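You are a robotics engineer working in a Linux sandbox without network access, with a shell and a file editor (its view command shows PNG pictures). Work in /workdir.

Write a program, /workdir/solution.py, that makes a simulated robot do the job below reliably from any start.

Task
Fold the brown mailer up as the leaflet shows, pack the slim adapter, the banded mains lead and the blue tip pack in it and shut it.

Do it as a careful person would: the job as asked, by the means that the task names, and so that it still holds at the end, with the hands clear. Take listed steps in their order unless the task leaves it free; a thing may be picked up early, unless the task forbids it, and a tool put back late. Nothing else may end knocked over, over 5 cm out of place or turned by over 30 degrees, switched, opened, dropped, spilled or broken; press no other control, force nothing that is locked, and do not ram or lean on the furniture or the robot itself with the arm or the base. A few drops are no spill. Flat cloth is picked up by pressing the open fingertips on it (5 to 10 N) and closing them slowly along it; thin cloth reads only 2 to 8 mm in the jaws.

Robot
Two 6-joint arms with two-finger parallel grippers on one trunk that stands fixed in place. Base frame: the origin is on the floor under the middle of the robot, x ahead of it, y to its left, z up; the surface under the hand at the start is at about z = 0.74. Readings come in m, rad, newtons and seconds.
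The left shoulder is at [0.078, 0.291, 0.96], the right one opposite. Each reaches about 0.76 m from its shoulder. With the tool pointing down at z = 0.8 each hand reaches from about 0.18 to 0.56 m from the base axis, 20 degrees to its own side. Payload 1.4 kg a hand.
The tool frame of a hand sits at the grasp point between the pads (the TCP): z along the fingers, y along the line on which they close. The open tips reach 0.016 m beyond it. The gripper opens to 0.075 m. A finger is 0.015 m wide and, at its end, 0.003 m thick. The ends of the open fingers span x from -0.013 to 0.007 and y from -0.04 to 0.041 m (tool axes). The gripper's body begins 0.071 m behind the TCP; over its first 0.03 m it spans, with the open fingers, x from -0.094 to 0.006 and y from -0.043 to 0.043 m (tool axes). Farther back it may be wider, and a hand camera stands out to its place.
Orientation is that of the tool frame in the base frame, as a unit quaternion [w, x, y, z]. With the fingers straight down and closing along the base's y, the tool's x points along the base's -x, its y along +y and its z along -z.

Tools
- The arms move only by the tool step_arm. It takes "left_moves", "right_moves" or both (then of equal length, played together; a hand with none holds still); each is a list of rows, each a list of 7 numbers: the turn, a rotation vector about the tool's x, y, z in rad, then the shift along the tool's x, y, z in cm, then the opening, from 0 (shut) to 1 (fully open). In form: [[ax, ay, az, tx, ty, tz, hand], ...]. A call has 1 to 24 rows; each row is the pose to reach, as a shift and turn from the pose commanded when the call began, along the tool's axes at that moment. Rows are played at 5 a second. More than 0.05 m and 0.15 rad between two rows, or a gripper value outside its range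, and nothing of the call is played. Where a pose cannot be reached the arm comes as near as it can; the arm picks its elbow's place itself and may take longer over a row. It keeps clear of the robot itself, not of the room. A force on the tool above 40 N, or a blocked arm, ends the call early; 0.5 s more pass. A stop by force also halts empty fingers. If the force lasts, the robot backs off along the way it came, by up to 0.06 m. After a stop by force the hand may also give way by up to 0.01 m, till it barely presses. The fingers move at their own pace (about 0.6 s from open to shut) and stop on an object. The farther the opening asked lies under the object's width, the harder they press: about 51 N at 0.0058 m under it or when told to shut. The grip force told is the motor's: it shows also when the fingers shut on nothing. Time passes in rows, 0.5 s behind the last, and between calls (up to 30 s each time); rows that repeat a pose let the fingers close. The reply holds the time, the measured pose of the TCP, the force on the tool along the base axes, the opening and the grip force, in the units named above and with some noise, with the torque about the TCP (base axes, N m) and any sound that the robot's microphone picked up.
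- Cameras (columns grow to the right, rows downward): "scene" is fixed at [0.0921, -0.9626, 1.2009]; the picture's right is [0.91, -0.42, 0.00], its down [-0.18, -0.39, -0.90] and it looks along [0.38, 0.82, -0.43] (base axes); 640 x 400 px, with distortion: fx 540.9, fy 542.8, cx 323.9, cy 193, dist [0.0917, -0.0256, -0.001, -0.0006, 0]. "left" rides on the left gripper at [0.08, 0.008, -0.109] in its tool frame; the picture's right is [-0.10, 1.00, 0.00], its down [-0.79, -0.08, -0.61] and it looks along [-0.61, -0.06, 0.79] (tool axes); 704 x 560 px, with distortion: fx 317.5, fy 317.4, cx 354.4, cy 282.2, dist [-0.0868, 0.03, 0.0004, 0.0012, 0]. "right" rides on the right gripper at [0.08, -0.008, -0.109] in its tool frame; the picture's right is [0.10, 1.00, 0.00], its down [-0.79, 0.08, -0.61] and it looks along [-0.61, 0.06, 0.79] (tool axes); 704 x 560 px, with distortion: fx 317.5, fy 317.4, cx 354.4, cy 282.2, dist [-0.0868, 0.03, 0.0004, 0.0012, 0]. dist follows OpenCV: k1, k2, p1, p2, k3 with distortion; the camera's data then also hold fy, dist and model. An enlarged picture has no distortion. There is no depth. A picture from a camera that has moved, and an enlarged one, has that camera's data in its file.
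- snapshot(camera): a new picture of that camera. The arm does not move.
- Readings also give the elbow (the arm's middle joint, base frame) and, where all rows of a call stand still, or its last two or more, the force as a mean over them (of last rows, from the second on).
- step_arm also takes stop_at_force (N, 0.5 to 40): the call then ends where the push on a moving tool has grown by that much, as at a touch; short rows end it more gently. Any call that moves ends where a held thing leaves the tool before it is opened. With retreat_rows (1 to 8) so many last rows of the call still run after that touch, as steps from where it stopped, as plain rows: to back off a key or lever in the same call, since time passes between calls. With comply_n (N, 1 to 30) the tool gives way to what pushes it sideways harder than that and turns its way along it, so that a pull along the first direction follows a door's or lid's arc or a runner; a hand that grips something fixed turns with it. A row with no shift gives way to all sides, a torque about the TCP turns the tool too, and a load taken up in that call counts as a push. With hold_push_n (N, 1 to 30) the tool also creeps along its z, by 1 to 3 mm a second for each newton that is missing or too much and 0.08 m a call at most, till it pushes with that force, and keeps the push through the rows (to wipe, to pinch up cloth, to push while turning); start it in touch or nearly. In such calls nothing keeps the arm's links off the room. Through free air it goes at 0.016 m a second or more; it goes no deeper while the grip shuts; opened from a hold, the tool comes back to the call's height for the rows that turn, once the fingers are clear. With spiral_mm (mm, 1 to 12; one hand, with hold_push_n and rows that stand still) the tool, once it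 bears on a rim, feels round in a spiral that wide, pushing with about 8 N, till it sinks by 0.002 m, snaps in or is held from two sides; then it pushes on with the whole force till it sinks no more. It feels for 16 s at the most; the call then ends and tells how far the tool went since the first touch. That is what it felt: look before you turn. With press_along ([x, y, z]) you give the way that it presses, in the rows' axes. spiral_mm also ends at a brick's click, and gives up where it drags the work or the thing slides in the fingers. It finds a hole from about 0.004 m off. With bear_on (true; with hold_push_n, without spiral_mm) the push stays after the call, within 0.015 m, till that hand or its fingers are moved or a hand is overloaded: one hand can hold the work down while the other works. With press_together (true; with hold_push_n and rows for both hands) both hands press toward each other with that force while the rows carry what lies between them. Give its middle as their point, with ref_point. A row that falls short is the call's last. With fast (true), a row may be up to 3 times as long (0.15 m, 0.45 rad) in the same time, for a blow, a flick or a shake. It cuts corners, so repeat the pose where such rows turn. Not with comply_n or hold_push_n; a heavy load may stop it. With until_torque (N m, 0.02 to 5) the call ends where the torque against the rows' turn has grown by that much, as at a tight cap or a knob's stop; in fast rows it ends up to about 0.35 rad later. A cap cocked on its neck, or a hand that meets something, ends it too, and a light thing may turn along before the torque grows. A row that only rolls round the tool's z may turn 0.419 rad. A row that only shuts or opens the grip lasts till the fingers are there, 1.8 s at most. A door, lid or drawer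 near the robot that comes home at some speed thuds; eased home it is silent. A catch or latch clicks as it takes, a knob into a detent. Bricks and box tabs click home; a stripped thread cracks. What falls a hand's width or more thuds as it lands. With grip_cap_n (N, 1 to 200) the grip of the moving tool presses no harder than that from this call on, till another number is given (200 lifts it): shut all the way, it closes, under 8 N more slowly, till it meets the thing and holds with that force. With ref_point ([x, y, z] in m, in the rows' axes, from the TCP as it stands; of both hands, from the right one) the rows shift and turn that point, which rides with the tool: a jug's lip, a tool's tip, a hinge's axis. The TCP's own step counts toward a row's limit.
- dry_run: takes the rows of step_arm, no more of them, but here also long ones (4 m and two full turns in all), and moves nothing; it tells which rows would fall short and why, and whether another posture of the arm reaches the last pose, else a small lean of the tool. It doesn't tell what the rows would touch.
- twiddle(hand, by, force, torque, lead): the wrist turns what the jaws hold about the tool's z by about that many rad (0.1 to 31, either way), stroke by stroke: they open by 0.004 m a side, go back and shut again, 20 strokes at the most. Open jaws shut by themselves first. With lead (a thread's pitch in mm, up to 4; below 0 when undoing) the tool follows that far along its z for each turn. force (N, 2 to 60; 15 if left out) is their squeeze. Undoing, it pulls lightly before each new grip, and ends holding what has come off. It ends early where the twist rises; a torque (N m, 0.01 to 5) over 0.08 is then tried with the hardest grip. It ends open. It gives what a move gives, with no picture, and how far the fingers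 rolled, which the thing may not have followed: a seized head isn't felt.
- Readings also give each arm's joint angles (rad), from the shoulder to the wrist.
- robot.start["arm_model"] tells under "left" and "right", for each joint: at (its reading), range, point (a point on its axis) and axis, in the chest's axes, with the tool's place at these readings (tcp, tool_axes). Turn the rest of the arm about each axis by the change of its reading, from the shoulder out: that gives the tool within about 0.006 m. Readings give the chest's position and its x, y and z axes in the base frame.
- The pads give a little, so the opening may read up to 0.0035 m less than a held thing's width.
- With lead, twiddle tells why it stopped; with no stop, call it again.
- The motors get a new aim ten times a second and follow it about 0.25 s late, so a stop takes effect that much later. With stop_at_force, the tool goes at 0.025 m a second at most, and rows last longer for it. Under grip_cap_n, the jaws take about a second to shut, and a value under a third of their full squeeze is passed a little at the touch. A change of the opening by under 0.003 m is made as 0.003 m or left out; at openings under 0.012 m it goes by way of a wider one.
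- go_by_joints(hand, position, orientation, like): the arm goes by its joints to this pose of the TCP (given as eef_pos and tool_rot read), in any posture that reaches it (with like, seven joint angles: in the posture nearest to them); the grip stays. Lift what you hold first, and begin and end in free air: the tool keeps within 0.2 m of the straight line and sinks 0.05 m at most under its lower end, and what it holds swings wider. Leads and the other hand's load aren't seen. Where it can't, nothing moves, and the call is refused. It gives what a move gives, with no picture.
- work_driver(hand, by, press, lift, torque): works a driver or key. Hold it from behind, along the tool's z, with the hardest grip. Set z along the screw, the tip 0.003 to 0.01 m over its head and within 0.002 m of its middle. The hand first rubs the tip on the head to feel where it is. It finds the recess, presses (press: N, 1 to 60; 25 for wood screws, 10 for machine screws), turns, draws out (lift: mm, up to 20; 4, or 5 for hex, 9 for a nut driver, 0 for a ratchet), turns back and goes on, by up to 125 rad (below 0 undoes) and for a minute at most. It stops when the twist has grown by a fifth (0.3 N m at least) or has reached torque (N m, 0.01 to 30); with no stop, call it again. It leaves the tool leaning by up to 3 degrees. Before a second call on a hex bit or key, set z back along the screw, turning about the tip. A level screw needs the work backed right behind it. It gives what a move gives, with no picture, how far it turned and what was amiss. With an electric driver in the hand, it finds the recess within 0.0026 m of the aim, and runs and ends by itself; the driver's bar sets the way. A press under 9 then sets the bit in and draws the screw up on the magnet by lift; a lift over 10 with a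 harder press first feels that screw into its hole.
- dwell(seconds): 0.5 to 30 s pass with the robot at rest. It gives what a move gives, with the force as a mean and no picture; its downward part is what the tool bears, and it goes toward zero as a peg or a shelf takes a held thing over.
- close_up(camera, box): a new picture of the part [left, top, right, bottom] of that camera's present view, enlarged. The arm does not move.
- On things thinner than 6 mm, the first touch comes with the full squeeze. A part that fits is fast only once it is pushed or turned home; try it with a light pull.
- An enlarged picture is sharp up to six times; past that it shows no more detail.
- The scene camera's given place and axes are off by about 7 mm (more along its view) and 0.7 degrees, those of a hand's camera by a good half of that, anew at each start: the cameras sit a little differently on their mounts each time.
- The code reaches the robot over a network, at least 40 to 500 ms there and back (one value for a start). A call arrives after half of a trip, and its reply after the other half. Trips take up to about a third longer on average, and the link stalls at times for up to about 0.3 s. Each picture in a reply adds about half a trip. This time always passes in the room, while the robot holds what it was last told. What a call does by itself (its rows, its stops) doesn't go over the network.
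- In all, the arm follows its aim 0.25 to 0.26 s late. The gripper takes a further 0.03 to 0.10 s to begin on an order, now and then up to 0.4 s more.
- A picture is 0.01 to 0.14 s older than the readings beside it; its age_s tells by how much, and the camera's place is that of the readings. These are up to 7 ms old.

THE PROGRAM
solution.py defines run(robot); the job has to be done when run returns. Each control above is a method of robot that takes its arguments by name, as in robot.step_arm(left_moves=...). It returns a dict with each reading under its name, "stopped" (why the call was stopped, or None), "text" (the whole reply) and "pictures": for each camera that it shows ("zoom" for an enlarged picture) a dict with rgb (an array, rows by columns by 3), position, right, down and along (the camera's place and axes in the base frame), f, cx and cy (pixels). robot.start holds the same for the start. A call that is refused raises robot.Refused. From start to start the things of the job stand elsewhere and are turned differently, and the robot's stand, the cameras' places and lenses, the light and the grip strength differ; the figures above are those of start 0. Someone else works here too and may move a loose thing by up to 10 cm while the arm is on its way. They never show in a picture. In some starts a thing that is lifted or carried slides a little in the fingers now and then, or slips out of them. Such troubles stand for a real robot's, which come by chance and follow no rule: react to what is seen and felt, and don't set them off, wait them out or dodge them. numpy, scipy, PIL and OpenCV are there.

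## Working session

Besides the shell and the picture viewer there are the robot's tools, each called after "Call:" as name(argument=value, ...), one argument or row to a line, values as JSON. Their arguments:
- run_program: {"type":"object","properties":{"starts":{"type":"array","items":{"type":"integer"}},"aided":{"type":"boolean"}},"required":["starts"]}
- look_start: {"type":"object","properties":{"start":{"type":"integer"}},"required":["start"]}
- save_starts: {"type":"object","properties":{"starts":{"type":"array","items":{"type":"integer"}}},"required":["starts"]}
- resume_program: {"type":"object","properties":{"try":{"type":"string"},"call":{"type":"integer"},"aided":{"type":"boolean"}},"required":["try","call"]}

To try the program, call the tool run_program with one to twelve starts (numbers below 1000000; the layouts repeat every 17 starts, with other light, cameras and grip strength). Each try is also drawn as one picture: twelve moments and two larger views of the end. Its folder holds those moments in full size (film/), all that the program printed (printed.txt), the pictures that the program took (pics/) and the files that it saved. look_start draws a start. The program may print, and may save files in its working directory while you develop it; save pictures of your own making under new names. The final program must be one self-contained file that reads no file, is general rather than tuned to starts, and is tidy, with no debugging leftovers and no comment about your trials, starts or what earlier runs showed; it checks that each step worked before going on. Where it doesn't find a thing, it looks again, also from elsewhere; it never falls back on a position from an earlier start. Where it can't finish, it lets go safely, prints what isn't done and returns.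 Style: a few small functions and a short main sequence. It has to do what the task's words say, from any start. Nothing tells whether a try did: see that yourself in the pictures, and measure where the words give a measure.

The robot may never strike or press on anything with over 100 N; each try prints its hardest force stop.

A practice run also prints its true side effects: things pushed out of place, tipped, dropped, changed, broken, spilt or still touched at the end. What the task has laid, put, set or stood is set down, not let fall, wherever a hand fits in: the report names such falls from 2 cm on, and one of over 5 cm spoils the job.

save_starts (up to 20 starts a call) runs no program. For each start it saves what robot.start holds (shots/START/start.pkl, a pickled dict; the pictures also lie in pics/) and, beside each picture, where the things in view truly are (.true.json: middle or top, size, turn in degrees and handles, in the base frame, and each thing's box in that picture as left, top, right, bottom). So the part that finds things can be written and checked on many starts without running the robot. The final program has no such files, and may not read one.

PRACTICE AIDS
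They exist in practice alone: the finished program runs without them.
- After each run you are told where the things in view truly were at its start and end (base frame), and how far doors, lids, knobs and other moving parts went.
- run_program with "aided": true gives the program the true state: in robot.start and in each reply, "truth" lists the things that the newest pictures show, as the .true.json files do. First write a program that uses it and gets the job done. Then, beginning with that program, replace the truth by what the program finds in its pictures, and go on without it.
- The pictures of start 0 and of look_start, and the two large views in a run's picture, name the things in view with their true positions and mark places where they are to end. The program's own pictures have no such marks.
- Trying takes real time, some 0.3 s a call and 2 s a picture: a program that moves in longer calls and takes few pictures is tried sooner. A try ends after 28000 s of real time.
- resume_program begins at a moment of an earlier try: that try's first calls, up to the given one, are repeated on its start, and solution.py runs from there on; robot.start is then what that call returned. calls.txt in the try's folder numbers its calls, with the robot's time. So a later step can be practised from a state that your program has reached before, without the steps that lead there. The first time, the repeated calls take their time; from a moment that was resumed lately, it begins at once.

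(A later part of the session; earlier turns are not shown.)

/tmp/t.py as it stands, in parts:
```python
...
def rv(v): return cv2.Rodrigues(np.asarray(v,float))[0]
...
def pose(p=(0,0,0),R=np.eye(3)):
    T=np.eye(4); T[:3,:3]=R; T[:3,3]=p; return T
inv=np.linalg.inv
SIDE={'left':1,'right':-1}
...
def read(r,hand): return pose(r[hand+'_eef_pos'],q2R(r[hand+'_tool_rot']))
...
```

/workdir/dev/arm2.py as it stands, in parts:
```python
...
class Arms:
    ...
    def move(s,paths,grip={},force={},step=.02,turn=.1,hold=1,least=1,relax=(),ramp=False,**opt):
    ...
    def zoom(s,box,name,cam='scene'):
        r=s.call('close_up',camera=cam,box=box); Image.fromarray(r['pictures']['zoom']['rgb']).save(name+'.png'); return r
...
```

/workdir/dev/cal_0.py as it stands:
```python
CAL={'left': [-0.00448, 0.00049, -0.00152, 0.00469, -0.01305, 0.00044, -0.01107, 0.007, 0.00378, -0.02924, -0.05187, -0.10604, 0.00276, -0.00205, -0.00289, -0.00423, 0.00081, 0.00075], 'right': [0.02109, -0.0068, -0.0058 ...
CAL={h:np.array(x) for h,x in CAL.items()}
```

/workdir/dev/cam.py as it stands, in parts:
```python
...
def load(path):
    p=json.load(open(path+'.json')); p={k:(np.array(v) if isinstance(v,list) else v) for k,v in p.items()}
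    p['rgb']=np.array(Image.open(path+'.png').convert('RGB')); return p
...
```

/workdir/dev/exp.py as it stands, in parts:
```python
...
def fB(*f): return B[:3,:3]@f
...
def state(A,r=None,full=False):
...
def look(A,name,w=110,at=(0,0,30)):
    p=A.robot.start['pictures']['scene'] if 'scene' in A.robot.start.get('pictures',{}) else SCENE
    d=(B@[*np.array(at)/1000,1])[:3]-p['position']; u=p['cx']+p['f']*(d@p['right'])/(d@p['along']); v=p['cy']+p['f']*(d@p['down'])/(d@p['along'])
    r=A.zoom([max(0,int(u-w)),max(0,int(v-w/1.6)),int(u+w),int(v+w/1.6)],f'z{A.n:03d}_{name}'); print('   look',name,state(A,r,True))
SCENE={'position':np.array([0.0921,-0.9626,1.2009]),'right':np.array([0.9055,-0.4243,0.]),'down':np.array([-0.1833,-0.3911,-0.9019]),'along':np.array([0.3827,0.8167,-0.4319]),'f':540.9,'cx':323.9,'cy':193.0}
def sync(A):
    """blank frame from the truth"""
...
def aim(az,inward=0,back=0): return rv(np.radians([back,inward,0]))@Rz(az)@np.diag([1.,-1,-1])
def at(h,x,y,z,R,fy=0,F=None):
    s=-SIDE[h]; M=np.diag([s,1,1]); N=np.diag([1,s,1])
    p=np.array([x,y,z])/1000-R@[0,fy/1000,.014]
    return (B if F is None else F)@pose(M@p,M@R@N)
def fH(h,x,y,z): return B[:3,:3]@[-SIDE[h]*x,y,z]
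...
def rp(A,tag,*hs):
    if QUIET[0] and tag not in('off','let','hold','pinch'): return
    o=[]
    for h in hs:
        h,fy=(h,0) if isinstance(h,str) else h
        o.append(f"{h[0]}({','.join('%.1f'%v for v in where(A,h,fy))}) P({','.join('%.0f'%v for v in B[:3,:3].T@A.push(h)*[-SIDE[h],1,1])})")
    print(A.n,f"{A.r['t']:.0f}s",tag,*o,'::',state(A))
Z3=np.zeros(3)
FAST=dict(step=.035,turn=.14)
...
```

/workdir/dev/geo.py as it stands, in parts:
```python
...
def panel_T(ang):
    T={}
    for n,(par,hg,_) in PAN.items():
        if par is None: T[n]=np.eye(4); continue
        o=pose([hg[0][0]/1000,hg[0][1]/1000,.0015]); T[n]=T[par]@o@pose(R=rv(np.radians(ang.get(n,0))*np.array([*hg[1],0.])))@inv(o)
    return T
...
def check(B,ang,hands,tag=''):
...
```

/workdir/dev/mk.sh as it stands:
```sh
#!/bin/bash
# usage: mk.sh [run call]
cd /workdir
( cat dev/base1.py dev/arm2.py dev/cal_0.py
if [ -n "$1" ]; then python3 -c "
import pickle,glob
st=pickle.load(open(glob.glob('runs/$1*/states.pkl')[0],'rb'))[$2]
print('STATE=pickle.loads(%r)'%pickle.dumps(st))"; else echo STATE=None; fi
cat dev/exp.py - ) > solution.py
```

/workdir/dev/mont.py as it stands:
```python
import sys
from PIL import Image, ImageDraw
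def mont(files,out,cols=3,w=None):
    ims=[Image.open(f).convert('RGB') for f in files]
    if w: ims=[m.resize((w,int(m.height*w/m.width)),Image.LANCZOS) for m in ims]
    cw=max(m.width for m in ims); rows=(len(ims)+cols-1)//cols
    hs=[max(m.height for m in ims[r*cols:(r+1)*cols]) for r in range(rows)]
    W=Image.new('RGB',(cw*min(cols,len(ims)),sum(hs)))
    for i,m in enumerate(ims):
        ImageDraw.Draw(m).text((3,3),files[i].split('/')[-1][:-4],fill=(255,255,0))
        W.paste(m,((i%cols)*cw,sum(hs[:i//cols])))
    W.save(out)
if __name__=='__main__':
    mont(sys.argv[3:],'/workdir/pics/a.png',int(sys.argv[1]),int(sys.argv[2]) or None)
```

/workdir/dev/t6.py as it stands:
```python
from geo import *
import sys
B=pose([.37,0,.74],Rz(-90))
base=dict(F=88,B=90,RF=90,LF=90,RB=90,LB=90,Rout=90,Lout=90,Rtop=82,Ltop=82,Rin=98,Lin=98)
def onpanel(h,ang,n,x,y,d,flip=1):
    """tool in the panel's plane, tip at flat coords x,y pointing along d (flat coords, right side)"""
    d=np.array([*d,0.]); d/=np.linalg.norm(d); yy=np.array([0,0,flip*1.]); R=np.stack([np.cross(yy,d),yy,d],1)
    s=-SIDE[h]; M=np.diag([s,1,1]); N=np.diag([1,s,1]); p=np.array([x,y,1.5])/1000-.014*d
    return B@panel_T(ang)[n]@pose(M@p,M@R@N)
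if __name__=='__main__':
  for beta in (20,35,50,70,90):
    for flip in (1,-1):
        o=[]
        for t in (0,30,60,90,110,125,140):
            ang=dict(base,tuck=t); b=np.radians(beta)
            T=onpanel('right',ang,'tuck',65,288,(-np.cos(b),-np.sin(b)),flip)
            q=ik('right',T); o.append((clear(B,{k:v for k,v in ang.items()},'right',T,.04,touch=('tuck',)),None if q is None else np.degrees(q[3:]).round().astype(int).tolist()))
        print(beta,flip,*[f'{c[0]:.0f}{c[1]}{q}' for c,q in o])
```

View /workdir/runs/067_start0/film.png

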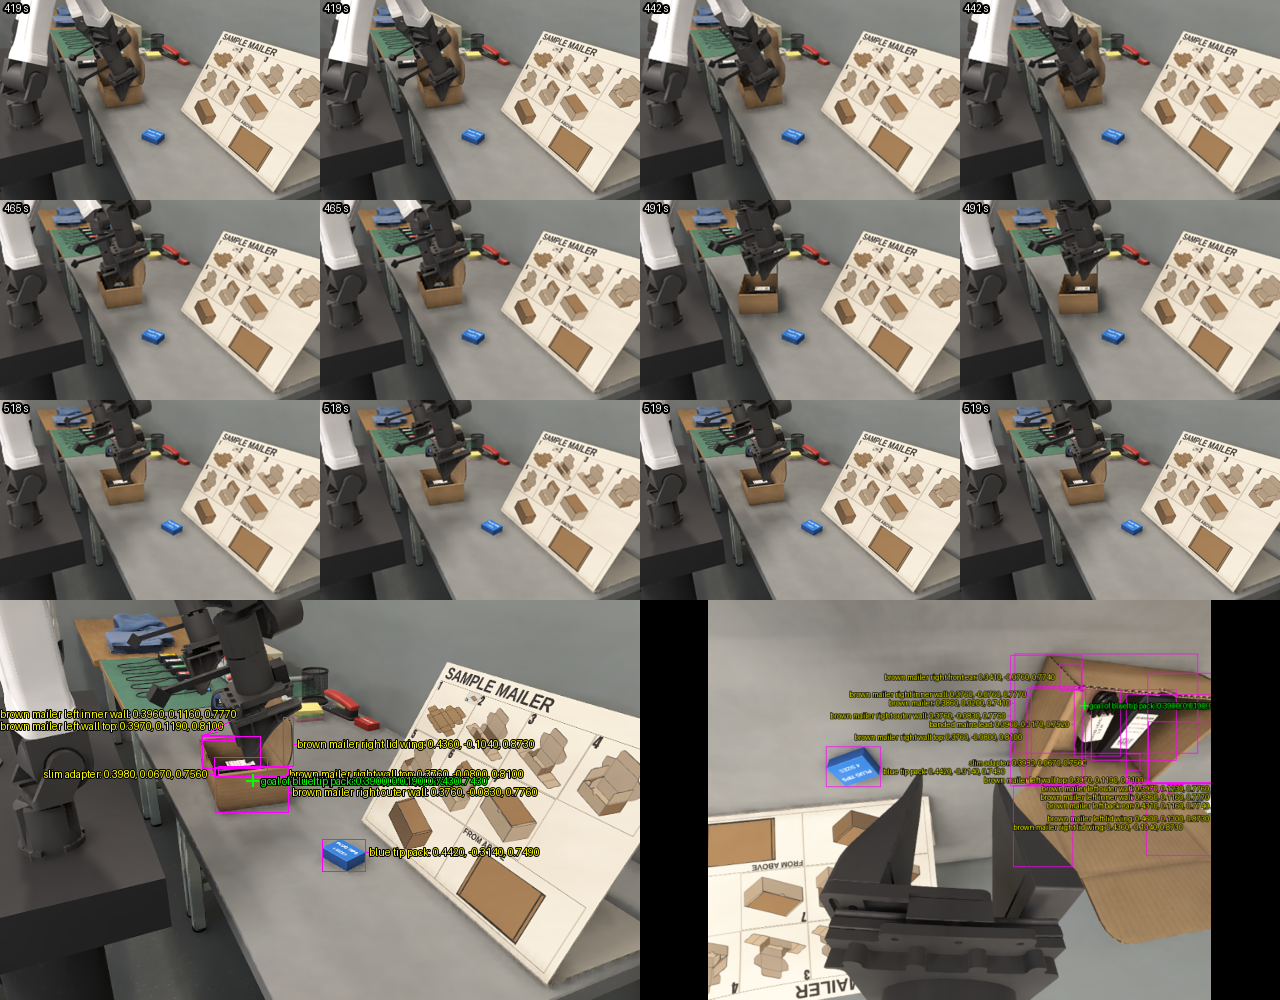

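```bash
cd /workdir; python3 - <<'EOF'
import pickle
tr=pickle.load(open('runs/067_start0/trace.pkl','rb'))
for n,c,r in tr:
    T={t['name']:t for t in r.get('truth',[])}
    print(n,r['t'],r['right_eef_pos'],r['left_eef_pos'],[(k[:6],T[k]['centre'],T[k]['yaw']) for k in ('blue tip pack','brown mailer') if k in T])
EOF
```

```text
243 445.9 [0.3469, -0.0798, 0.7872] [0.3577, 0.1032, 0.7725] [('blue t', [0.369, -0.336, 0.749], -59.0), ('brown ', [0.37, 0.0, 0.742], -95.0)]
244 447.6 [0.3473, -0.0792, 0.7881] [0.3578, 0.1033, 0.7726] [('blue t', [0.369, -0.336, 0.749], -59.0), ('brown ', [0.37, 0.0, 0.741], -95.0)]
245 449.9 [0.3316, -0.1824, 0.9117] [0.3667, 0.1951, 0.9063] [('blue t', [0.369, -0.336, 0.749], -59.0), ('brown ', [0.37, 0.0, 0.741], -95.0)]
246 452.3 [0.3306, -0.1818, 0.9116] [0.3035, 0.4021, 0.8771] [('blue t', [0.369, -0.336, 0.749], -59.0), ('brown ', [0.37, 0.0, 0.741], -95.0)]
247 455.0 [0.3305, -0.1818, 0.9116] [0.3022, 0.403, 0.7662] [('blue t', [0.369, -0.336, 0.749], -59.0), ('brown ', [0.37, 0.0, 0.741], -95.0)]
248 458.5 [0.3303, -0.1819, 0.9116] [0.3022, 0.4032, 0.7646] [('blue t', [0.369, -0.336, 0.749], -59.0), ('brown ', [0.37, 0.0, 0.741], -95.0)]
249 463.1 [0.3301, -0.1819, 0.9116] [0.3444, 0.0496, 0.8361] [('blue t', [0.369, -0.336, 0.749], -59.0), ('brown ', [0.37, 0.0, 0.741], -95.0)]
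250 465.4 [0.3299, -0.182, 0.9118] [0.345, 0.0482, 0.7694] [('blue t', [0.369, -0.336, 0.749], -59.0), ('brown ', [0.37, 0.0, 0.741], -95.0)]
251 467.4 [0.3298, -0.182, 0.9119] [0.3472, 0.0466, 0.7691] [('blue t', [0.369, -0.336, 0.749], -59.0), ('brown ', [0.37, 0.0, 0.741], -95.0)]
252 469.7 [0.3297, -0.182, 0.9119] [0.3423, 0.0497, 0.8712] [('blue t', [0.369, -0.336, 0.749], -59.0), ('brown ', [0.37, 0.0, 0.741], -95.0)]
253 472.6 [0.3296, -0.1821, 0.9119] [0.5201, 0.3469, 0.873] [('blue t', [0.369, -0.336, 0.749], -59.0), ('brown ', [0.369, 0.002, 0.741], -96.0)]
254 475.4 [0.3295, -0.1821, 0.9119] [0.5127, 0.3454, 0.7592] [('blue t', [0.369, -0.336, 0.749], -59.0), ('brown ', [0.369, 0.002, 0.741], -96.0)]
255 479.5 [0.3294, -0.1821, 0.912] [0.5136, 0.3446, 0.7578] [('blue t', [0.369, -0.336, 0.749], -59.0), ('brown ', [0.369, 0.002, 0.741], -96.0)]
256 484.7 [0.3292, -0.1821, 0.9119] [0.3375, -0.0503, 0.8335] [('blue t', [0.369, -0.336, 0.749], -59.0), ('brown ', [0.361, -0.048, 0.741], -111.0)]
257 487.0 [0.3291, -0.1821, 0.912] [0.3394, -0.0532, 0.7752] [('blue t', [0.369, -0.336, 0.749], -59.0), ('brown ', [0.361, -0.048, 0.742], -111.0)]
258 488.9 [0.3291, -0.1821, 0.912] [0.3381, -0.0516, 0.7655] [('blue t', [0.369, -0.336, 0.749], -59.0), ('brown ', [0.361, -0.048, 0.741], -111.0)]
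259 491.5 [0.329, -0.1821, 0.912] [0.3342, -0.0522, 0.8687] [('blue t', [0.369, -0.336, 0.749], -59.0), ('brown ', [0.361, -0.049, 0.741], -111.0)]
260 494.2 [0.3289, -0.1821, 0.9121] [0.3613, 0.1959, 0.9012] [('blue t', [0.369, -0.336, 0.749], -59.0), ('brown ', [0.361, -0.049, 0.741], -111.0)]
261 496.8 [0.3667, -0.3327, 0.8802] [0.3608, 0.1957, 0.9014] [('blue t', [0.369, -0.336, 0.749], -59.0), ('brown ', [0.363, -0.046, 0.741], -109.0)]
262 499.5 [0.3672, -0.3337, 0.7702] [0.3605, 0.1958, 0.9013] [('blue t', [0.442, -0.314, 0.749], -73.0), ('brown ', [0.363, -0.046, 0.741], -109.0)]
263 504.6 [0.3668, -0.3342, 0.7685] [0.3598, 0.1958, 0.9009] [('blue t', [0.442, -0.314, 0.749], -73.0), ('brown ', [0.363, -0.046, 0.741], -109.0)]
264 509.0 [0.3472, 0.0129, 0.8448] [0.3594, 0.1959, 0.9009] [('blue t', [0.442, -0.314, 0.749], -73.0), ('brown ', [0.382, 0.006, 0.741], -95.0)]
265 511.3 [0.3456, 0.0134, 0.7841] [0.3594, 0.196, 0.9011] [('blue t', [0.442, -0.314, 0.749], -73.0), ('brown ', [0.382, 0.006, 0.741], -95.0)]
266 513.4 [0.347, 0.01, 0.784] [0.3592, 0.196, 0.901] [('blue t', [0.442, -0.314, 0.749], -73.0), ('brown ', [0.386, 0.02, 0.741], -96.0)]
267 515.8 [0.3366, 0.017, 0.8754] [0.3591, 0.1961, 0.901] [('blue t', [0.442, -0.314, 0.749], -73.0), ('brown ', [0.386, 0.02, 0.741], -96.0)]
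268 518.1 [0.3298, -0.1836, 0.9129] [0.3589, 0.1961, 0.901] [('blue t', [0.442, -0.314, 0.749], -73.0), ('brown ', [0.386, 0.02, 0.741], -96.0)]
```

```bash
cd /workdir/dev; cat > t7.py <<'EOF'
from t6 import *
import t6
R_,L_='right','left'
def P(ang,n,x,y,z): return (panel_T(ang)[n]@[x/1000,y/1000,z/1000,1])[:3]*1000
for t in (20,25,45,65,75):
    ang=dict(base,tuck=t); b=np.radians(70)
    check(B,ang,{R_:(onpanel(R_,ang,'tuck',30,290,(-np.cos(b),-np.sin(b))),.04)},f'T1 {t}')
for t,b in ((75,70),(100,70),(130,70),(130,60)):
    ang=dict(base,tuck=t); p=P(ang,'tuck',30,292,-1)
    for fy in (37.5,): check(B,ang,{R_:(at(B,R_,*p,aim(0,0,b),fy),1)},f'T1b {t} {p.round()}')
for lam in (55,65,72):
  for w in (0,25,50,75,95):
    ang=dict(base,tuck=68,Rwing=w,Lwing=w); l=np.radians(lam)
    check(B,ang,{h:(onpanel(h,ang,'Rwing',125,200,(-np.sin(l),-np.cos(l))),.04) for h in SIDE},f'W1 {lam} {w}')
for o in (aim(-90,55,20),aim(-90,60,30),aim(-45,55,20),aim(-90,50,40)):
  for w,lid in ((40,0),(70,0),(95,0),(95,25),(95,50)):
    ang=dict(base,tuck=68,Rwing=w,Lwing=w,lid=lid); p=P(ang,'Rwing',125,218,-1)
    check(B,ang,{h:(at(B,h,*p,o),0) for h in SIDE},f'B {w} {lid} {p.round()}')
EOF
python3 t7.py
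```

```text
T1 20 r: m0.72 tuck:0/f+0; 
T1 25 r: m0.84 tuck:0/f+0; 
T1 45 r: m0.98 tuck:0/f+0; 
T1 65 r: m0.64 tuck:0/f+0; 
T1 75 r: m0.53 tuck:0/f+0; 
T1b 75 [ 30.  30. 205.] r: m0.59 tuck:0/f+0; 
T1b 100 [ 30.  28. 190.] r: m0.58 tuck:2/f+0; 
T1b 130 [ 30.  35. 172.] r: m0.60 tuck:3/f+0; 
T1b 130 [ 30.  35. 172.] r: m0.73 tuck:3/f+0; 
W1 55 0 l: m0.59 Lwing:0/f+0; r: m0.59 Rwing:0/f+0; arms 241 f+-f-
W1 55 25 l: m-9.00; r: m0.78 Rwing:0/f+0; arms 241 f+-f-
W1 55 50 l: m-9.00; r: m0.56 Rwing:0/f+0; arms 241 f--f+
W1 55 75 l: m-9.00; r: m0.57 Rwing:0/f+0; arms 241 f--f+
W1 55 95 l: m-9.00; r: m0.76 tuck:0/f+2 Rwing:0/f+0; arms 241 f+-f-
W1 65 0 l: m0.41 Lwing:0/f+0; r: m0.41 Rwing:0/f+0; arms 243 f+-f-
W1 65 25 l: m-9.00; r: m0.64 Rwing:0/f+0; arms 243 f+-f-
W1 65 50 l: m-9.00; r: m0.39 Rwing:0/f+0; arms 243 f+-f-
W1 65 75 l: m-9.00; r: m0.41 Rwing:0/f+0; arms 243 f+-f-
W1 65 95 l: m-9.00; r: m0.61 tuck:4/f+2 Rwing:0/f+0; arms 243 f--f+
W1 72 0 l: m0.28 Lwing:0/f+0; r: m0.28 Rwing:0/f+0; arms 244 f+-f-
W1 72 25 l: m-9.00; r: m0.55 Rwing:0/f+0; arms 244 f+-f-
W1 72 50 l: m-9.00; r: m0.29 Rwing:0/f+0; arms 244 f--f+
W1 72 75 l: m-9.00; r: m0.31 Rwing:0/f+0; arms 244 f--f+
W1 72 95 l: m-9.00; r: m0.52 Rwing:0/f+0; arms 244 f--f+
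B 40 0 [119.  45. 156.] l: m0.65 Lwing:0/f+0; r: m0.65 Rwing:0/f+0; arms 232 f--f+
B 70 0 [106.  34. 156.] l: m0.68 Lwing:0/f+0; r: m0.68 Rwing:0/f+0; arms 205 f--f+
B 95 0 [ 92.  31. 155.] l: m0.70 Lwing:0/f-0; r: m0.70 Rwing:0/f+0; arms 177 f--f+
B 95 25 [ 92.  -2. 133.] l: m0.67 Lwing:0/f-0; r: m0.67 Rwing:0/f+0; arms 177 f--f+
B 95 50 [ 92. -23.  99.] l: m0.54 Lwing:0/f-0; r: m0.54 Rwing:0/f+0; arms 177 f--f+
B 40 0 [119.  45. 156.] l: m0.62 Lwing:0/f+0; r: m0.62 Rwing:0/f+0; arms 231 f--f+
B 70 0 [106.  34. 156.] l: m0.65 Lwing:0/f+0; r: m0.65 Rwing:0/f+0; arms 204 f--f+
B 95 0 [ 92.  31. 155.] l: m0.63 Lwing:0/f+0; r: m0.63 Rwing:0/f+0; arms 176 f--f+
B 95 25 [ 92.  -2. 133.] l: m0.47 Lwing:0/f-0; r: m0.47 Rwing:0/f+0; arms 176 f--f+
B 95 50 [ 92. -23.  99.] l: m0.36 plate 25 Lwing:0/f-0; r: m0.36 plate 25 Rwing:0/f+0; arms 176 f--f+
B 40 0 [119.  45. 156.] l: m0.69 Lwing:0/f+0; r: m0.69 Rwing:0/f+0; arms 230 f--f+
B 70 0 [106.  34. 156.] l: m0.72 Lwing:0/f-0; r: m0.72 Rwing:0/f+0; arms 204 f--f+
B 95 0 [ 92.  31. 155.] l: m0.75 Lwing:0/f+0; r: m0.75 Rwing:0/f+0; arms 176 f--f+
B 95 25 [ 92.  -2. 133.] l: m0.63 Lwing:0/f+0; r: m0.63 Rwing:0/f+0; arms 176 f--f+
B 95 50 [ 92. -23.  99.] l: m0.50 lid:8/f-0 Lwing:0/f+0; r: m0.50 lid:8/f+0 Rwing:0/f+0; arms 176 f--f+
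B 40 0 [119.  45. 156.] l: m0.57 Lwing:0/f+0; r: m0.57 Rwing:0/f+0; arms 230 f--f+
B 70 0 [106.  34. 156.] l: m0.53 Lwing:0/f+0; r: m0.53 Rwing:0/f+0; arms 204 f--f+
B 95 0 [ 92.  31. 155.] l: m0.53 Lwing:0/f+0; r: m0.53 Rwing:0/f+0; arms 175 f--f+
B 95 25 [ 92.  -2. 133.] l: m0.37 Lwing:0/f+0; r: m0.37 Rwing:0/f+0; arms 175 f--f+
B 95 50 [ 92. -23.  99.] l: m0.25 plate 18 Lwing:0/f+0; r: m0.25 plate 18 Rwing:0/f+0; arms 175 f--f+
```

```bash
cd /workdir; cat >> dev/exp.py <<'EOF'

def hinge(p,axis,deg): o=pose(np.array([*p,1.5])/1000); return o@pose(R=rv(np.radians(deg)*np.array([*axis,0.])))@inv(o)
def lidT(lid,Bw=90): return hinge((0,64),(1,0),Bw)@hinge((0,132),(1,0),lid)
def tuckT(lid,t): return lidT(lid)@hinge((0,256),(1,0),t)
def wingT(lid,w): return lidT(lid)@hinge((91.9,0),(0,-1),w)
def pt(T,x,y,z=1.5): return 1000*(T@[x/1000,y/1000,z/1000,1])[:3]
def on(h,T,x,y,lam):
    l=np.radians(lam); d=np.array([-np.sin(l),-np.cos(l),0]); R=np.stack([np.cross([0,0,1],d),[0,0,1],d],1)
    return at(h,*pt(T,x,y),T[:3,:3]@R)
def tuckfold(A,h):
    G=lambda t,y=288:on(h,tuckT(0,t),30,y,15)
    A.move({h:[at(h,170,-40,220,aim(-45,15,22)),at(h,60,0,290,aim(0,15,25)),G(22,340)]},grip={h:1},hold=0,**FAST); A.move({h:G(22)},step=.012); rp(A,'tuck',h)
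    A.move({},grip={h:0},grip_cap_n=200,hold=3); rp(A,'grip',h); print(A.r[h+'_gripper_width'])
    A.move({h:[G(45),G(60),G(72)]},force={h:np.r_[0,0,0,fB(.25,0,0)]},turn=.08); rp(A,'t72',h)
    Q=lambda t,b:at(h,*pt(tuckT(0,t),30,290,0),aim(0,10,b),37.5)
    A.move({h:Q(78,66)},grip={h:1},ramp=True,force={h:fH(h,0,0,-5)},least=5); rp(A,'open',(h,37.5))
    for t,f in((100,(0,1.5,-5)),(115,(0,2,-5)),(130,(0,2,-5))):
        A.move({h:Q(t,62)},force={h:fH(h,*f)},step=.008); rp(A,f't{t}',(h,37.5))
    look(A,'tuck',at=(0,0,120),w=150)
    A.move({h:[Q(100,62),Q(65,62)]},force={h:Z3},step=.012,hold=0); A.move({h:[at(h,50,-70,215,aim(0,15,55)),at(h,190,-60,190,aim(-10,30,30))]},hold=0,**FAST); rp(A,'off',h)
def wings(A,lam=65,top=88):
    G=lambda h,w,x=125:on(h,wingT(0,w),x,200+(x-125)*.45,lam); HH=lambda f:{h:f(h) for h in SIDE}
    A.move(HH(lambda h:[at(h,210,0,185,aim(0,50,10)),G(h,10,185)]),grip=HH(lambda h:.7),hold=0,**FAST); A.move(HH(lambda h:G(h,10)),step=.012); rp(A,'wing',L_,R_)
    A.move({},grip=HH(lambda h:0),grip_cap_n=200,hold=3); rp(A,'grip',L_,R_); print([A.r[h+'_gripper_width'] for h in SIDE])
    for ws in((30,50),(70,top)):
        A.move(HH(lambda h:[G(h,w) for w in ws]),force=HH(lambda h:np.r_[0,0,0,0,0,.16*SIDE[h]]),turn=.08); rp(A,f'w{ws}',L_,R_)
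    look(A,'wings',at=(0,0,120),w=150)
    A.move(HH(lambda h:[G(h,65),G(h,48)]),force=HH(lambda h:Z3),turn=.1,hold=0); A.move({},grip=HH(lambda h:.4),hold=2)
    A.move(HH(lambda h:[G(h,48,175),at(h,175,25,175,aim(-45,55,20))]),hold=0,**FAST); rp(A,'off',L_,R_)
def lower(A,lid=50):
    HH=lambda f:{h:f(h) for h in SIDE}; o=aim(-60,55,20); Q=lambda h,l,w,z=0:at(h,*pt(wingT(l,w),126,215,z),o)
    A.move(HH(lambda h:at(h,150,55,160,o)),grip=HH(lambda h:0),hold=1,**FAST); A.move(HH(lambda h:Q(h,0,45,-8)),step=.012); rp(A,'near',L_,R_)
    for w,f in((70,2.5),(97,4.5)):
        A.move(HH(lambda h:Q(h,0,w)),force=HH(lambda h:fH(h,-f,0,0)),step=.008); rp(A,f'w{w}',L_,R_)
    for l in(12,25,38,lid):
        A.move(HH(lambda h:Q(h,l,97)),force=HH(lambda h:fH(h,-4.5,-.5,-2)),step=.008); rp(A,f'l{l}',L_,R_)
    look(A,'lower',at=(0,0,100),w=150)
    A.move(HH(lambda h:Q(h,lid,90,-25)),force=HH(lambda h:Z3),step=.008); rp(A,'off',L_,R_); look(A,'lower',at=(0,0,100),w=150)
EOF
dev/mk.sh 067 269 <<'EOF'
def main(A):
    A.move({h:at(h,200,-50,150,aim(-70,15,20)) for h in SIDE},**FAST); sync(A)
    tuckfold(A,R_); sync(A); wings(A); sync(A); lower(A)
EOF
```

```text
(no output)
```

Call:
resume_program(
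  try="067_start0",
  call=269,
  aided=true,
)

```text
start 0: the program ran to its end; ended at 583 s after 32 calls; force stops 0; side effects: none; picture: runs/068_start0/film.png
truly, at the start (base frame, m): brown mailer middle [0.366, -0.027, 0.741], turned -78.0 degrees; slim adapter middle [0.411, 0.278, 0.753], turned -7.0 degrees; brown mailer inside top [0.37, -0.026, 0.743], turned -78.0 degrees; banded mains lead middle [0.544, 0.354, 0.749], turned -165.0 degrees; blue tip pack middle [0.369, -0.336, 0.749], turned -59.0 degrees; brown mailer right front ear middle [0.299, -0.173, 0.741], turned to -0.0 degrees (shut 90.0, open 0.0); brown mailer right outer wall middle [0.395, -0.161, 0.741], turned to 0.0 degrees (shut 90.0, open 0.0); brown mailer front wall middle [0.27, -0.047, 0.741], turned to 0.0 degrees (shut 90.0, open 0.0); brown mailer left inner wall middle [0.321, 0.18, 0.741], turned to 0.0 degrees (shut 90.0, open 0.0); brown mailer left wall top middle [0.328, 0.144, 0.741], turned to 0.0 degrees (shut 90.0, open 0.0); brown mailer right wall top middle [0.403, -0.197, 0.741], turned to 0.0 degrees (shut 90.0, open 0.0); brown mailer left outer wall middle [0.336, 0.108, 0.741], turned to 0.0 degrees (shut 90.0, open 0.0); brown mailer left front ear middle [0.244, 0.079, 0.741], turned to -0.0 degrees (shut 90.0, open 0.0); brown mailer right inner wall middle [0.411, -0.233, 0.741], turned to 0.0 degrees (shut 90.0, open 0.0); brown mailer right back ear middle [0.488, -0.132, 0.741], turned to 0.0 degrees (shut 90.0, open 0.0); brown mailer left back ear middle [0.433, 0.12, 0.741], turned to 0.0 degrees (shut 90.0, open 0.0)
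truly, at the end (base frame, m): brown mailer middle [0.405, 0.015, 0.741], turned -90.0 degrees; slim adapter middle [0.411, 0.064, 0.756], turned 0.0 degrees; banded mains lead middle [0.415, 0.013, 0.752], turned -168.0 degrees; blue tip pack middle [0.442, -0.314, 0.749], turned -73.0 degrees; brown mailer left wall top middle [0.405, 0.115, 0.81], turned to 81.0 degrees (shut 90.0, open 0.0); brown mailer right wall top middle [0.405, -0.085, 0.81], turned to 81.1 degrees (shut 90.0, open 0.0); brown mailer right front ear middle [0.37, -0.085, 0.774], turned to 89.6 degrees (shut 90.0, open 0.0); brown mailer left front ear middle [0.37, 0.115, 0.774], turned to 89.6 degrees (shut 90.0, open 0.0); brown mailer left lid wing middle [0.451, 0.123, 0.873], turned to 53.3 degrees (shut 90.0, open 0.0); brown mailer left outer wall middle [0.405, 0.119, 0.776], turned to 89.7 degrees (shut 90.0, open 0.0); brown mailer left inner wall middle [0.405, 0.112, 0.777], turned to 98.3 degrees (shut 90.0, open 0.0); brown mailer right outer wall middle [0.405, -0.088, 0.776], turned to 89.7 degrees (shut 90.0, open 0.0); brown mailer right inner wall middle [0.405, -0.081, 0.777], turned to 98.2 degrees (shut 90.0, open 0.0); brown mailer right lid wing middle [0.451, -0.092, 0.873], turned to 54.0 degrees (shut 90.0, open 0.0); brown mailer front wall middle [0.341, 0.015, 0.775], turned to 89.5 degrees (shut 90.0, open 0.0); brown mailer lid middle [0.471, 0.015, 0.872], turned to -0.5 degrees (shut 90.0, open 0.0)
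truly, parts that move: brown mailer right front ear turns from 90 (shut) to 0 (open) degrees: -0 at the start, -0 to 89.9 on the way, 89.6 at the end; brown mailer right outer wall turns from 90 (shut) to 0 (open) degrees: 0 at the start, 0 to 90.3 on the way, 89.7 at the end; brown mailer front wall turns from 90 (shut) to 0 (open) degrees: 0 at the start, 0 to 89.5 on the way, 89.5 at the end; brown mailer left inner wall turns from 90 (shut) to 0 (open) degrees: 0 at the start, 0 to 98.8 on the way, 98.3 at the end; brown mailer left wall top turns from 90 (shut) to 0 (open) degrees: 0 at the start, 0 to 81 on the way, 81 at the end; brown mailer right wall top turns from 90 (shut) to 0 (open) degrees: 0 at the start, 0 to 81.9 on the way, 81.1 at the end; brown mailer left outer wall turns from 90 (shut) to 0 (open) degrees: 0 at the start, 0 to 89.7 on the way, 89.7 at the end; brown mailer left front ear turns from 90 (shut) to 0 (open) degrees: -0 at the start, -0 to 89.6 on the way, 89.6 at the end
.8,22.9,172.2) P(0,-0,-1) :: box -1,9,1 y-95 t0 | tuckflap 31 | lid 1
276 536s t100 r(39.9,23.7,163.9) P(-0,1,-2) :: box -1,9,1 y-95 t0
277 537s t115 r(38.1,27.7,160.3) P(-0,1,-1) :: box -1,9,1 y-95 t0
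278 539s t130 r(38.4,32.2,152.5) P(-0,2,-2) :: box -1,9,1 y-95 t0 | tuckflap 35
   look tuck box -1,9,1 y-95 t0 | tuckflap 35 | lid 2 | Rtop 81 | Ltop 81 | LFear 90 | B 90 | Rin 98 | Rout 90 | Lout 90 | Lin 98
281 544s off r(194.0,-57.2,189.0) P(-1,-1,-1) :: box -1,9,1 y-95 t0 | RFear 90 | tuckflap 31
   B [0.395, 0.02, 0.741] -95.0
283 550s wing l(123.8,57.5,137.2) P(-0,0,-0) r(124.0,57.5,137.5) P(-1,1,-0) :: box -0,0,1 y-95 t0
284 552s grip l(123.3,58.3,135.6) P(1,-1,0) r(124.0,58.1,135.8) P(-0,0,-0) :: box -0,0,1 y-95 t0 | Lwing 10 | Rwing 10 | lid -0
[0.0021, 0.0021]
285 555s w(30, 50) l(113.9,38.5,136.4) P(-0,1,-0) r(112.0,38.7,137.8) P(4,-4,3) :: box -1,-1,2 y-95 t0 | Lwing 49 | Rwing 50
286 558s w(70, 88) l(93.5,29.3,136.0) P(0,2,-1) r(90.8,30.8,136.6) P(1,-1,0) :: box -1,-1,2 y-94 t0 | Lwing 87 | Rwing 88
   look wings box -1,-1,2 y-94 t0 | Lwing 87 | Rwing 88 | Ltop 81 | Rtop 81 | Lin 98 | Lout 90 | Rin 98 | LBear 90 | Rout 90 | LFear 90 | RFear 90
290 566s off l(178.7,37.0,177.1) P(1,-3,2) r(177.8,36.7,176.5) P(2,-4,1) :: box -1,-0,1 y-95 t0 | Lwing 45 | Rwing 46
   B [0.395, 0.021, 0.741] -95.3
292 569s near l(122.7,45.9,150.6) P(-0,0,-0) r(121.0,46.7,151.8) P(0,0,-1) :: box 0,0,1 y-95 t0
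293 571s w70 l(102.3,32.3,152.2) P(-2,0,0) r(102.8,33.5,152.8) P(-2,0,-0) :: box 0,-1,1 y-95 t0 | Rwing 73 | Lwing 74 | lid 3
294 572s w97 l(81.7,24.5,153.1) P(-2,1,1) r(83.0,27.8,154.9) P(-3,0,0) :: box 4,9,2 y-90 t0 | Lwing 103 | Rwing 105 | lid -4
295 574s l12 l(81.3,1.8,137.0) P(-2,1,0) r(82.5,2.2,137.5) P(0,-0,1) :: box 5,11,1 y-90 t0 | Lwing 92 | Rwing 54 | lid -1
296 576s l25 l(80.9,-14.5,123.7) P(-1,0,0) r(81.5,-13.6,126.1) P(-0,0,0) :: box 5,11,1 y-90 t0 | Lwing 65
297 577s l38 l(80.5,-24.3,111.0) P(-1,0,-0) r(81.5,-24.9,113.3) P(-1,0,-1) :: box 5,11,1 y-90 t0 | Lwing 53 | F 90
298 579s l50 l(80.4,-32.4,95.2) P(-1,0,-0) r(82.1,-31.8,96.9) P(-1,1,-1) :: box 5,11,1 y-90 t0
   look lower box 5,11,1 y-90 t0 | Ltop 81 | Rtop 81 | LFear 90 | RFear 90 | Lin 98 | Lout 90 | Lwing 53 | Rin 98 | Rout 90 | LBear 90 | Rwing 54 | F 90
300 582s off l(118.5,-21.6,97.6) P(1,-0,1) r(118.7,-22.7,93.9) P(4,-2,3) :: box 5,11,1 y-90 t0
   look lower box 5,11,1 y-90 t0 | Ltop 81 | Rtop 81 | RFear 90 | LFear 90 | Lwing 53 | Lout 90 | Lin 98 | Rout 90 | Rin 98 | Rwing 54 | F 90
```

```bash
cd /workdir; head -12 runs/068_start0/printed.txt; python3 dev/mont.py 2 600 runs/068_start0/z*.png
```

```text
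   B [0.386, 0.02, 0.741] -95.8
   B [0.386, 0.02, 0.741] -95.8
272 526s tuck r(29.5,53.0,222.2) P(-1,1,-2) :: box 0,-0,1 y-96 t0 | Ltop 81 | LFear 90 | Lout 90 | Lin 98 | Rtop 81 | LBear 90 | B 90 | Rin 98
273 528s grip r(28.3,51.9,219.7) P(-0,1,-1) :: box 0,8,1 y-95 t0 | tuckflap 15 | lid 5
0.0021
274 532s t72 r(26.6,31.6,201.8) P(1,-0,2) :: box -1,9,1 y-95 t0 | tuckflap 66 | Rout 90
275 534s open r(40.8,22.9,172.2) P(0,-0,-1) :: box -1,9,1 y-95 t0 | tuckflap 31 | lid 1
276 536s t100 r(39.9,23.7,163.9) P(-0,1,-2) :: box -1,9,1 y-95 t0
277 537s t115 r(38.1,27.7,160.3) P(-0,1,-1) :: box -1,9,1 y-95 t0
278 539s t130 r(38.4,32.2,152.5) P(-0,2,-2) :: box -1,9,1 y-95 t0 | tuckflap 35
   look tuck box -1,9,1 y-95 t0 | tuckflap 35 | lid 2 | Rtop 81 | Ltop 81 | LFear 90 | B 90 | Rin 98 | Rout 90 | Lout 90 | Lin 98
281 544s off r(194.0,-57.2,189.0) P(-1,-1,-1) :: box -1,9,1 y-95 t0 | RFear 90 | tuckflap 31
```

View /workdir/pics/a.png

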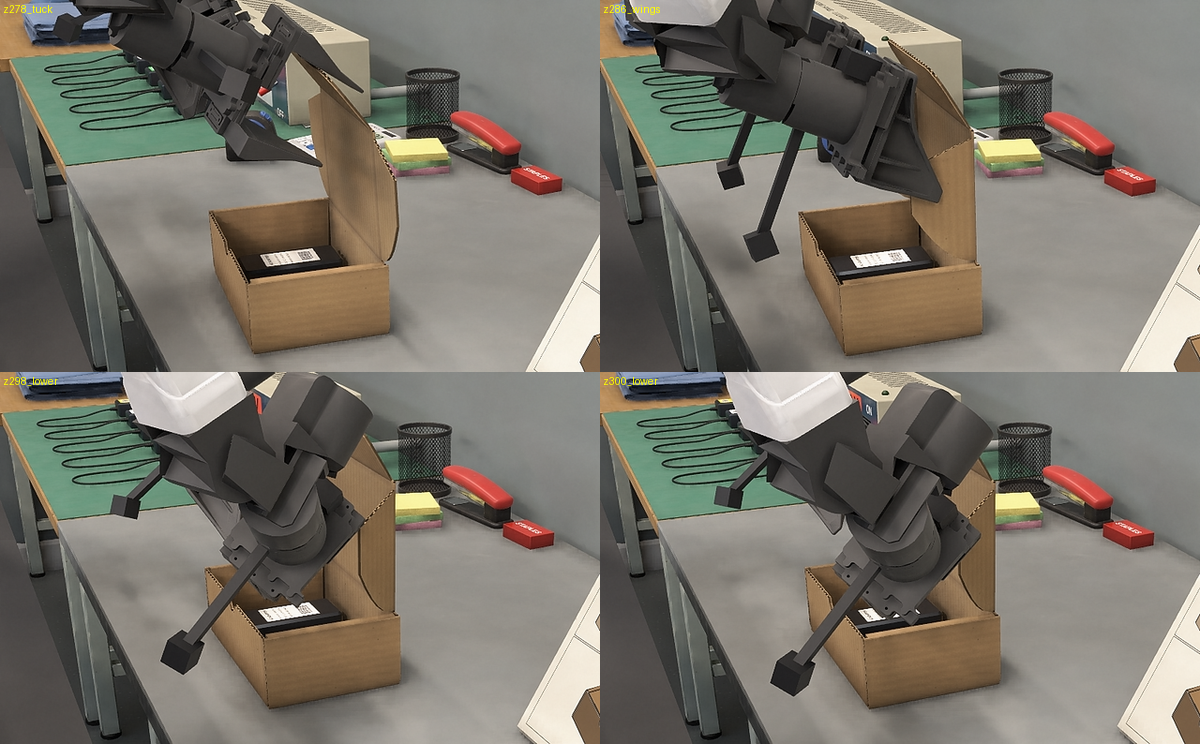

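```bash
cd /workdir; python3 - <<'EOF'
s=open('dev/exp.py').read()
a=s.index("def tuckfold"); b=s.index("def wings")
s=s[:a]+'''def tuckfold(A,h):
    G=lambda t,y=288:on(h,tuckT(0,t),30,y,28)
    A.move({h:[at(h,170,-40,220,aim(-45,15,22)),at(h,70,10,290,aim(0,25,20)),G(14,330)]},grip={h:1},hold=0,**FAST); A.move({h:G(14)},step=.012); rp(A,'tuck',h)
    A.move({},grip={h:0},grip_cap_n=200,hold=3); rp(A,'grip',h)
    A.move({h:[G(30),G(50),G(72)]},force={h:np.r_[0,0,-4,fB(.12,0,0)]},turn=.08); rp(A,'t72',h)
    Q=lambda t,b:at(h,*pt(tuckT(0,t),30,290,0),aim(0,15,b),-37.5)
    A.move({h:Q(78,66)},grip={h:1},ramp=True,force={h:fH(h,0,0,-5)},least=5); rp(A,'open',(h,-37.5))
    for t,f in((100,(0,1,-5)),(115,(0,1,-5)),(130,(0,1.5,-5))):
        A.move({h:Q(t,62)},force={h:fH(h,*f)},step=.008); rp(A,f't{t}',(h,-37.5))
    look(A,'tuck',at=(0,0,120),w=150)
    A.move({h:[Q(100,62),Q(60,62)]},force={h:Z3},step=.012,hold=0); A.move({h:[at(h,50,-70,190,aim(0,15,55)),at(h,190,-60,190,aim(-10,30,30))]},hold=0,**FAST); rp(A,'off',h)
'''+s[b:]
a=s.index("def lower")
s=s[:a]+'''def lower(A,lid=50):
    HH=lambda f:{h:f(h) for h in SIDE}; o=aim(-60,55,15); Q=lambda h,l,w,z=0:at(h,*pt(wingT(l,w),115,222,z),o)
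    A.move(HH(lambda h:at(h,150,55,165,o)),grip=HH(lambda h:0),hold=1,**FAST); A.move(HH(lambda h:Q(h,0,45,-8)),step=.012); rp(A,'near',L_,R_)
    for w,f in((70,3),(88,5.5)):
        A.move(HH(lambda h:Q(h,0,w)),force=HH(lambda h:fH(h,-f,0,-.3*f)),step=.008); rp(A,f'w{w}',L_,R_)
    for l in(8,16,26,38,lid):
        A.move(HH(lambda h:Q(h,l,90+l/8)),force=HH(lambda h:fH(h,-6,-.7,-3)),step=.008); rp(A,f'l{l}',L_,R_)
    look(A,'lower',at=(0,0,100),w=150)
    A.move(HH(lambda h:Q(h,lid,90,-25)),force=HH(lambda h:Z3),step=.008); rp(A,'off',L_,R_); look(A,'lower',at=(0,0,100),w=150)
'''
s=s.replace("""    r=A.zoom([max(0,int(u-w)),max(0,int(v-w/1.6)),int(u+w),int(v+w/1.6)],f'z{A.n:03d}_{name}'); print('   look',name,state(A,r,True))""","""    r=A.zoom([max(0,int(u-w)),max(0,int(v-w/1.6)),int(u+w),int(v+w/1.6)],f'z{A.n:03d}_{name}'); print('   look',name,state(A,r))""")
open('dev/exp.py','w').write(s)
EOF
dev/mk.sh 067 269 <<'EOF'
def main(A):
    state(A); A.move({h:at(h,200,-50,150,aim(-70,15,20)) for h in SIDE},**FAST); sync(A)
    tuckfold(A,R_); sync(A); wings(A); sync(A); lower(A)
EOF
```

```text
(no output)
```

Call:
resume_program(
  try="067_start0",
  call=269,
  aided=true,
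)

```text
start 0: the program ran to its end; ended at 584 s after 33 calls; force stops 0; side effects: none; picture: runs/069_start0/film.png
truly, at the start (base frame, m): brown mailer middle [0.366, -0.027, 0.741], turned -78.0 degrees; slim adapter middle [0.411, 0.278, 0.753], turned -7.0 degrees; brown mailer inside top [0.37, -0.026, 0.743], turned -78.0 degrees; banded mains lead middle [0.544, 0.354, 0.749], turned -165.0 degrees; blue tip pack middle [0.369, -0.336, 0.749], turned -59.0 degrees; brown mailer right front ear middle [0.299, -0.173, 0.741], turned to -0.0 degrees (shut 90.0, open 0.0); brown mailer right outer wall middle [0.395, -0.161, 0.741], turned to 0.0 degrees (shut 90.0, open 0.0); brown mailer front wall middle [0.27, -0.047, 0.741], turned to 0.0 degrees (shut 90.0, open 0.0); brown mailer left inner wall middle [0.321, 0.18, 0.741], turned to 0.0 degrees (shut 90.0, open 0.0); brown mailer left wall top middle [0.328, 0.144, 0.741], turned to 0.0 degrees (shut 90.0, open 0.0); brown mailer right wall top middle [0.403, -0.197, 0.741], turned to 0.0 degrees (shut 90.0, open 0.0); brown mailer left outer wall middle [0.336, 0.108, 0.741], turned to 0.0 degrees (shut 90.0, open 0.0); brown mailer left front ear middle [0.244, 0.079, 0.741], turned to -0.0 degrees (shut 90.0, open 0.0); brown mailer right inner wall middle [0.411, -0.233, 0.741], turned to 0.0 degrees (shut 90.0, open 0.0); brown mailer right back ear middle [0.488, -0.132, 0.741], turned to 0.0 degrees (shut 90.0, open 0.0); brown mailer left back ear middle [0.433, 0.12, 0.741], turned to 0.0 degrees (shut 90.0, open 0.0)
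truly, at the end (base frame, m): brown mailer middle [0.302, 0.008, 0.741], turned -109.0 degrees; slim adapter middle [0.327, 0.052, 0.756], turned -19.0 degrees; brown mailer inside top [0.306, 0.006, 0.743], turned -109.0 degrees; banded mains lead middle [0.31, 0.002, 0.752], turned 174.0 degrees; blue tip pack middle [0.442, -0.314, 0.749], turned -73.0 degrees; brown mailer right lid wing middle [0.3, -0.108, 0.87], turned to 45.3 degrees (shut 90.0, open 0.0); brown mailer left lid wing middle [0.371, 0.1, 0.87], turned to 45.6 degrees (shut 90.0, open 0.0); brown mailer left wall top middle [0.334, 0.103, 0.81], turned to 81.5 degrees (shut 90.0, open 0.0); brown mailer right wall top middle [0.27, -0.087, 0.81], turned to 81.0 degrees (shut 90.0, open 0.0); brown mailer lid middle [0.353, -0.01, 0.871], turned to 7.0 degrees (shut 90.0, open 0.0); brown mailer left outer wall middle [0.335, 0.106, 0.776], turned to 89.7 degrees (shut 90.0, open 0.0); brown mailer left inner wall middle [0.333, 0.099, 0.777], turned to 97.8 degrees (shut 90.0, open 0.0); brown mailer right inner wall middle [0.271, -0.084, 0.777], turned to 98.3 degrees (shut 90.0, open 0.0); brown mailer right outer wall middle [0.269, -0.09, 0.776], turned to 89.7 degrees (shut 90.0, open 0.0); brown mailer left front ear middle [0.301, 0.114, 0.774], turned to 89.6 degrees (shut 90.0, open 0.0); brown mailer back wall middle [0.362, -0.013, 0.776], turned to 91.1 degrees (shut 90.0, open 0.0)
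truly, parts that move: brown mailer right front ear turns from 90 (shut) to 0 (open) degrees: -0 at the start, -0 to 89.6 on the way, 89.6 at the end; brown mailer right outer wall turns from 90 (shut) to 0 (open) degrees: 0 at the start, 0 to 89.7 on the way, 89.7 at the end; brown mailer front wall turns from 90 (shut) to 0 (open) degrees: 0 at the start, 0 to 89.5 on the way, 89.5 at the end; brown mailer left inner wall turns from 90 (shut) to 0 (open) degrees: 0 at the start, 0 to 98.4 on the way, 97.8 at the end; brown mailer left wall top turns from 90 (shut) to 0 (open) degrees: 0 at the start, 0 to 81.5 on the way, 81.5 at the end; brown mailer right wall top turns from 90 (shut) to 0 (open) degrees: 0 at the start, 0 to 81.1 on the way, 81 at the end; brown mailer left outer wall turns from 90 (shut) to 0 (open) degrees: 0 at the start, 0 to 89.7 on the way, 89.7 at the end; brown mailer left front ear turns from 90 (shut) to 0 (open) degrees: -0 at the start, -0 to 89.6 on the way, 89.6 at the end
2, 0.741] -95.8
272 526s tuck r(29.4,57.1,223.6) P(-1,1,-2) :: box 0,-0,1 y-96 t0 | B 90
273 528s grip r(28.5,56.7,223.1) P(-1,1,-2) :: box 0,5,1 y-95 t0 | tuckflap 10 | lid 3
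274 532s t72 r(26.2,30.7,200.5) P(1,-0,-3) :: box -1,5,1 y-95 t0 | tuckflap 69
275 534s open r(29.2,30.9,193.4) P(2,-3,-4) :: box -1,5,1 y-95 t0 | tuckflap 50 | lid 12 | F 89
276 536s t100 r(30.1,32.5,190.5) P(-0,2,-8) :: box -1,5,1 y-95 t0
277 538s t115 r(30.3,35.2,184.5) P(-1,2,-7) :: box -1,5,1 y-95 t0 | tuckflap 43 | lid 16
278 539s t130 r(31.1,39.1,177.7) P(-1,3,-7) :: box -1,5,1 y-95 t0 | lid 19 | tuckflap 41
   look tuck box -1,5,1 y-95 t0
281 544s off r(192.7,-51.6,192.2) P(1,-4,2) :: box 1,1,1 y-97 t0
   B [0.387, 0.019, 0.741] -97.0
283 550s wing l(123.7,57.7,137.7) P(-0,0,-0) r(124.1,56.7,136.5) P(-1,1,-1) :: box 0,0,1 y-97 t0 | lid 4
284 552s grip l(124.2,58.6,136.7) P(0,-0,0) r(123.9,56.8,136.5) P(-0,1,-1) :: box 0,-1,2 y-97 t0 | Rwing 10 | Lwing 11 | lid 0
[0.0021, 0.0021]
285 555s w(30, 50) l(113.8,38.6,136.8) P(1,-0,1) r(112.3,39.3,137.8) P(5,-5,4) :: box -1,-2,2 y-97 t0 | Rwing 50 | Lwing 50 | lid 2
286 558s w(70, 88) l(93.1,30.5,136.5) P(0,1,-1) r(91.6,31.2,136.3) P(1,-1,1) :: box -1,-1,1 y-96 t0 | Rwing 88 | Lwing 87
   look wings box -1,-1,1 y-96 t0
290 566s off l(178.6,36.5,176.5) P(1,-4,2) r(177.6,35.9,176.9) P(2,-4,2) :: box -1,-0,1 y-97 t0 | Lwing 46 | Rwing 46
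   B [0.387, 0.02, 0.741] -97.2
292 569s near l(114.2,53.6,158.0) P(-0,0,-0) r(113.5,54.3,158.1) P(-0,1,-0) :: box -0,0,1 y-97 t0 | lid 5 | tuckflap 33
293 571s w70 l(97.4,42.5,156.4) P(-1,-0,0) r(97.6,43.4,157.7) P(-1,-0,0) :: box 1,-4,1 y-98 t0 | Lwing 53 | Rwing 49 | lid 10
294 572s w88 l(83.1,35.8,155.8) P(-1,-1,1) r(84.6,35.8,158.7) P(0,-1,1) :: box 10,-19,1 y-99 t0 | Lwing 48 | Rwing 46
295 574s l8 l(82.4,19.0,147.8) P(-1,-1,0) r(84.5,19.8,150.3) P(-1,-1,0) :: box 14,-32,1 y-100 t0 | lid 12
296 576s l16 l(82.2,6.1,141.6) P(-1,-0,0) r(83.0,4.7,144.0) P(1,-0,1) :: box 16,-47,1 y-102 t0
297 577s l26 l(82.2,-5.3,133.7) P(-2,-0,0) r(83.5,-7.3,136.6) P(-0,-0,0) :: box 18,-57,1 y-104 t0 | Lwing 50
298 579s l38 l(81.5,-18.9,121.2) P(-1,-0,0) r(84.9,-20.6,122.1) P(-2,0,-1) :: box 20,-71,1 y-106 t0 | Lwing 56
299 581s l50 l(80.7,-32.3,105.1) P(-1,-0,-0) r(83.8,-30.2,109.9) P(-3,1,-2) :: box 23,-83,1 y-109 t0 | Lwing 62
   look lower box 23,-83,1 y-109 t0
301 584s off l(117.5,-19.4,110.7) P(2,-0,2) r(117.9,-19.0,107.8) P(4,-2,3) :: box 23,-83,1 y-109 t0 | Lwing 46 | lid 7
   look lower box 23,-83,1 y-109 t0
```

```bash
cd /workdir; head -14 runs/069_start0/printed.txt; python3 dev/mont.py 2 600 runs/069_start0/z*.png
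```

```text
   B [0.386, 0.02, 0.741] -95.8
   B [0.386, 0.02, 0.741] -95.8
272 526s tuck r(29.4,57.1,223.6) P(-1,1,-2) :: box 0,-0,1 y-96 t0 | B 90
273 528s grip r(28.5,56.7,223.1) P(-1,1,-2) :: box 0,5,1 y-95 t0 | tuckflap 10 | lid 3
274 532s t72 r(26.2,30.7,200.5) P(1,-0,-3) :: box -1,5,1 y-95 t0 | tuckflap 69
275 534s open r(29.2,30.9,193.4) P(2,-3,-4) :: box -1,5,1 y-95 t0 | tuckflap 50 | lid 12 | F 89
276 536s t100 r(30.1,32.5,190.5) P(-0,2,-8) :: box -1,5,1 y-95 t0
277 538s t115 r(30.3,35.2,184.5) P(-1,2,-7) :: box -1,5,1 y-95 t0 | tuckflap 43 | lid 16
278 539s t130 r(31.1,39.1,177.7) P(-1,3,-7) :: box -1,5,1 y-95 t0 | lid 19 | tuckflap 41
   look tuck box -1,5,1 y-95 t0
281 544s off r(192.7,-51.6,192.2) P(1,-4,2) :: box 1,1,1 y-97 t0
   B [0.387, 0.019, 0.741] -97.0
283 550s wing l(123.7,57.7,137.7) P(-0,0,-0) r(124.1,56.7,136.5) P(-1,1,-1) :: box 0,0,1 y-97 t0 | lid 4
284 552s grip l(124.2,58.6,136.7) P(0,-0,0) r(123.9,56.8,136.5) P(-0,1,-1) :: box 0,-1,2 y-97 t0 | Rwing 10 | Lwing 11 | lid 0
```

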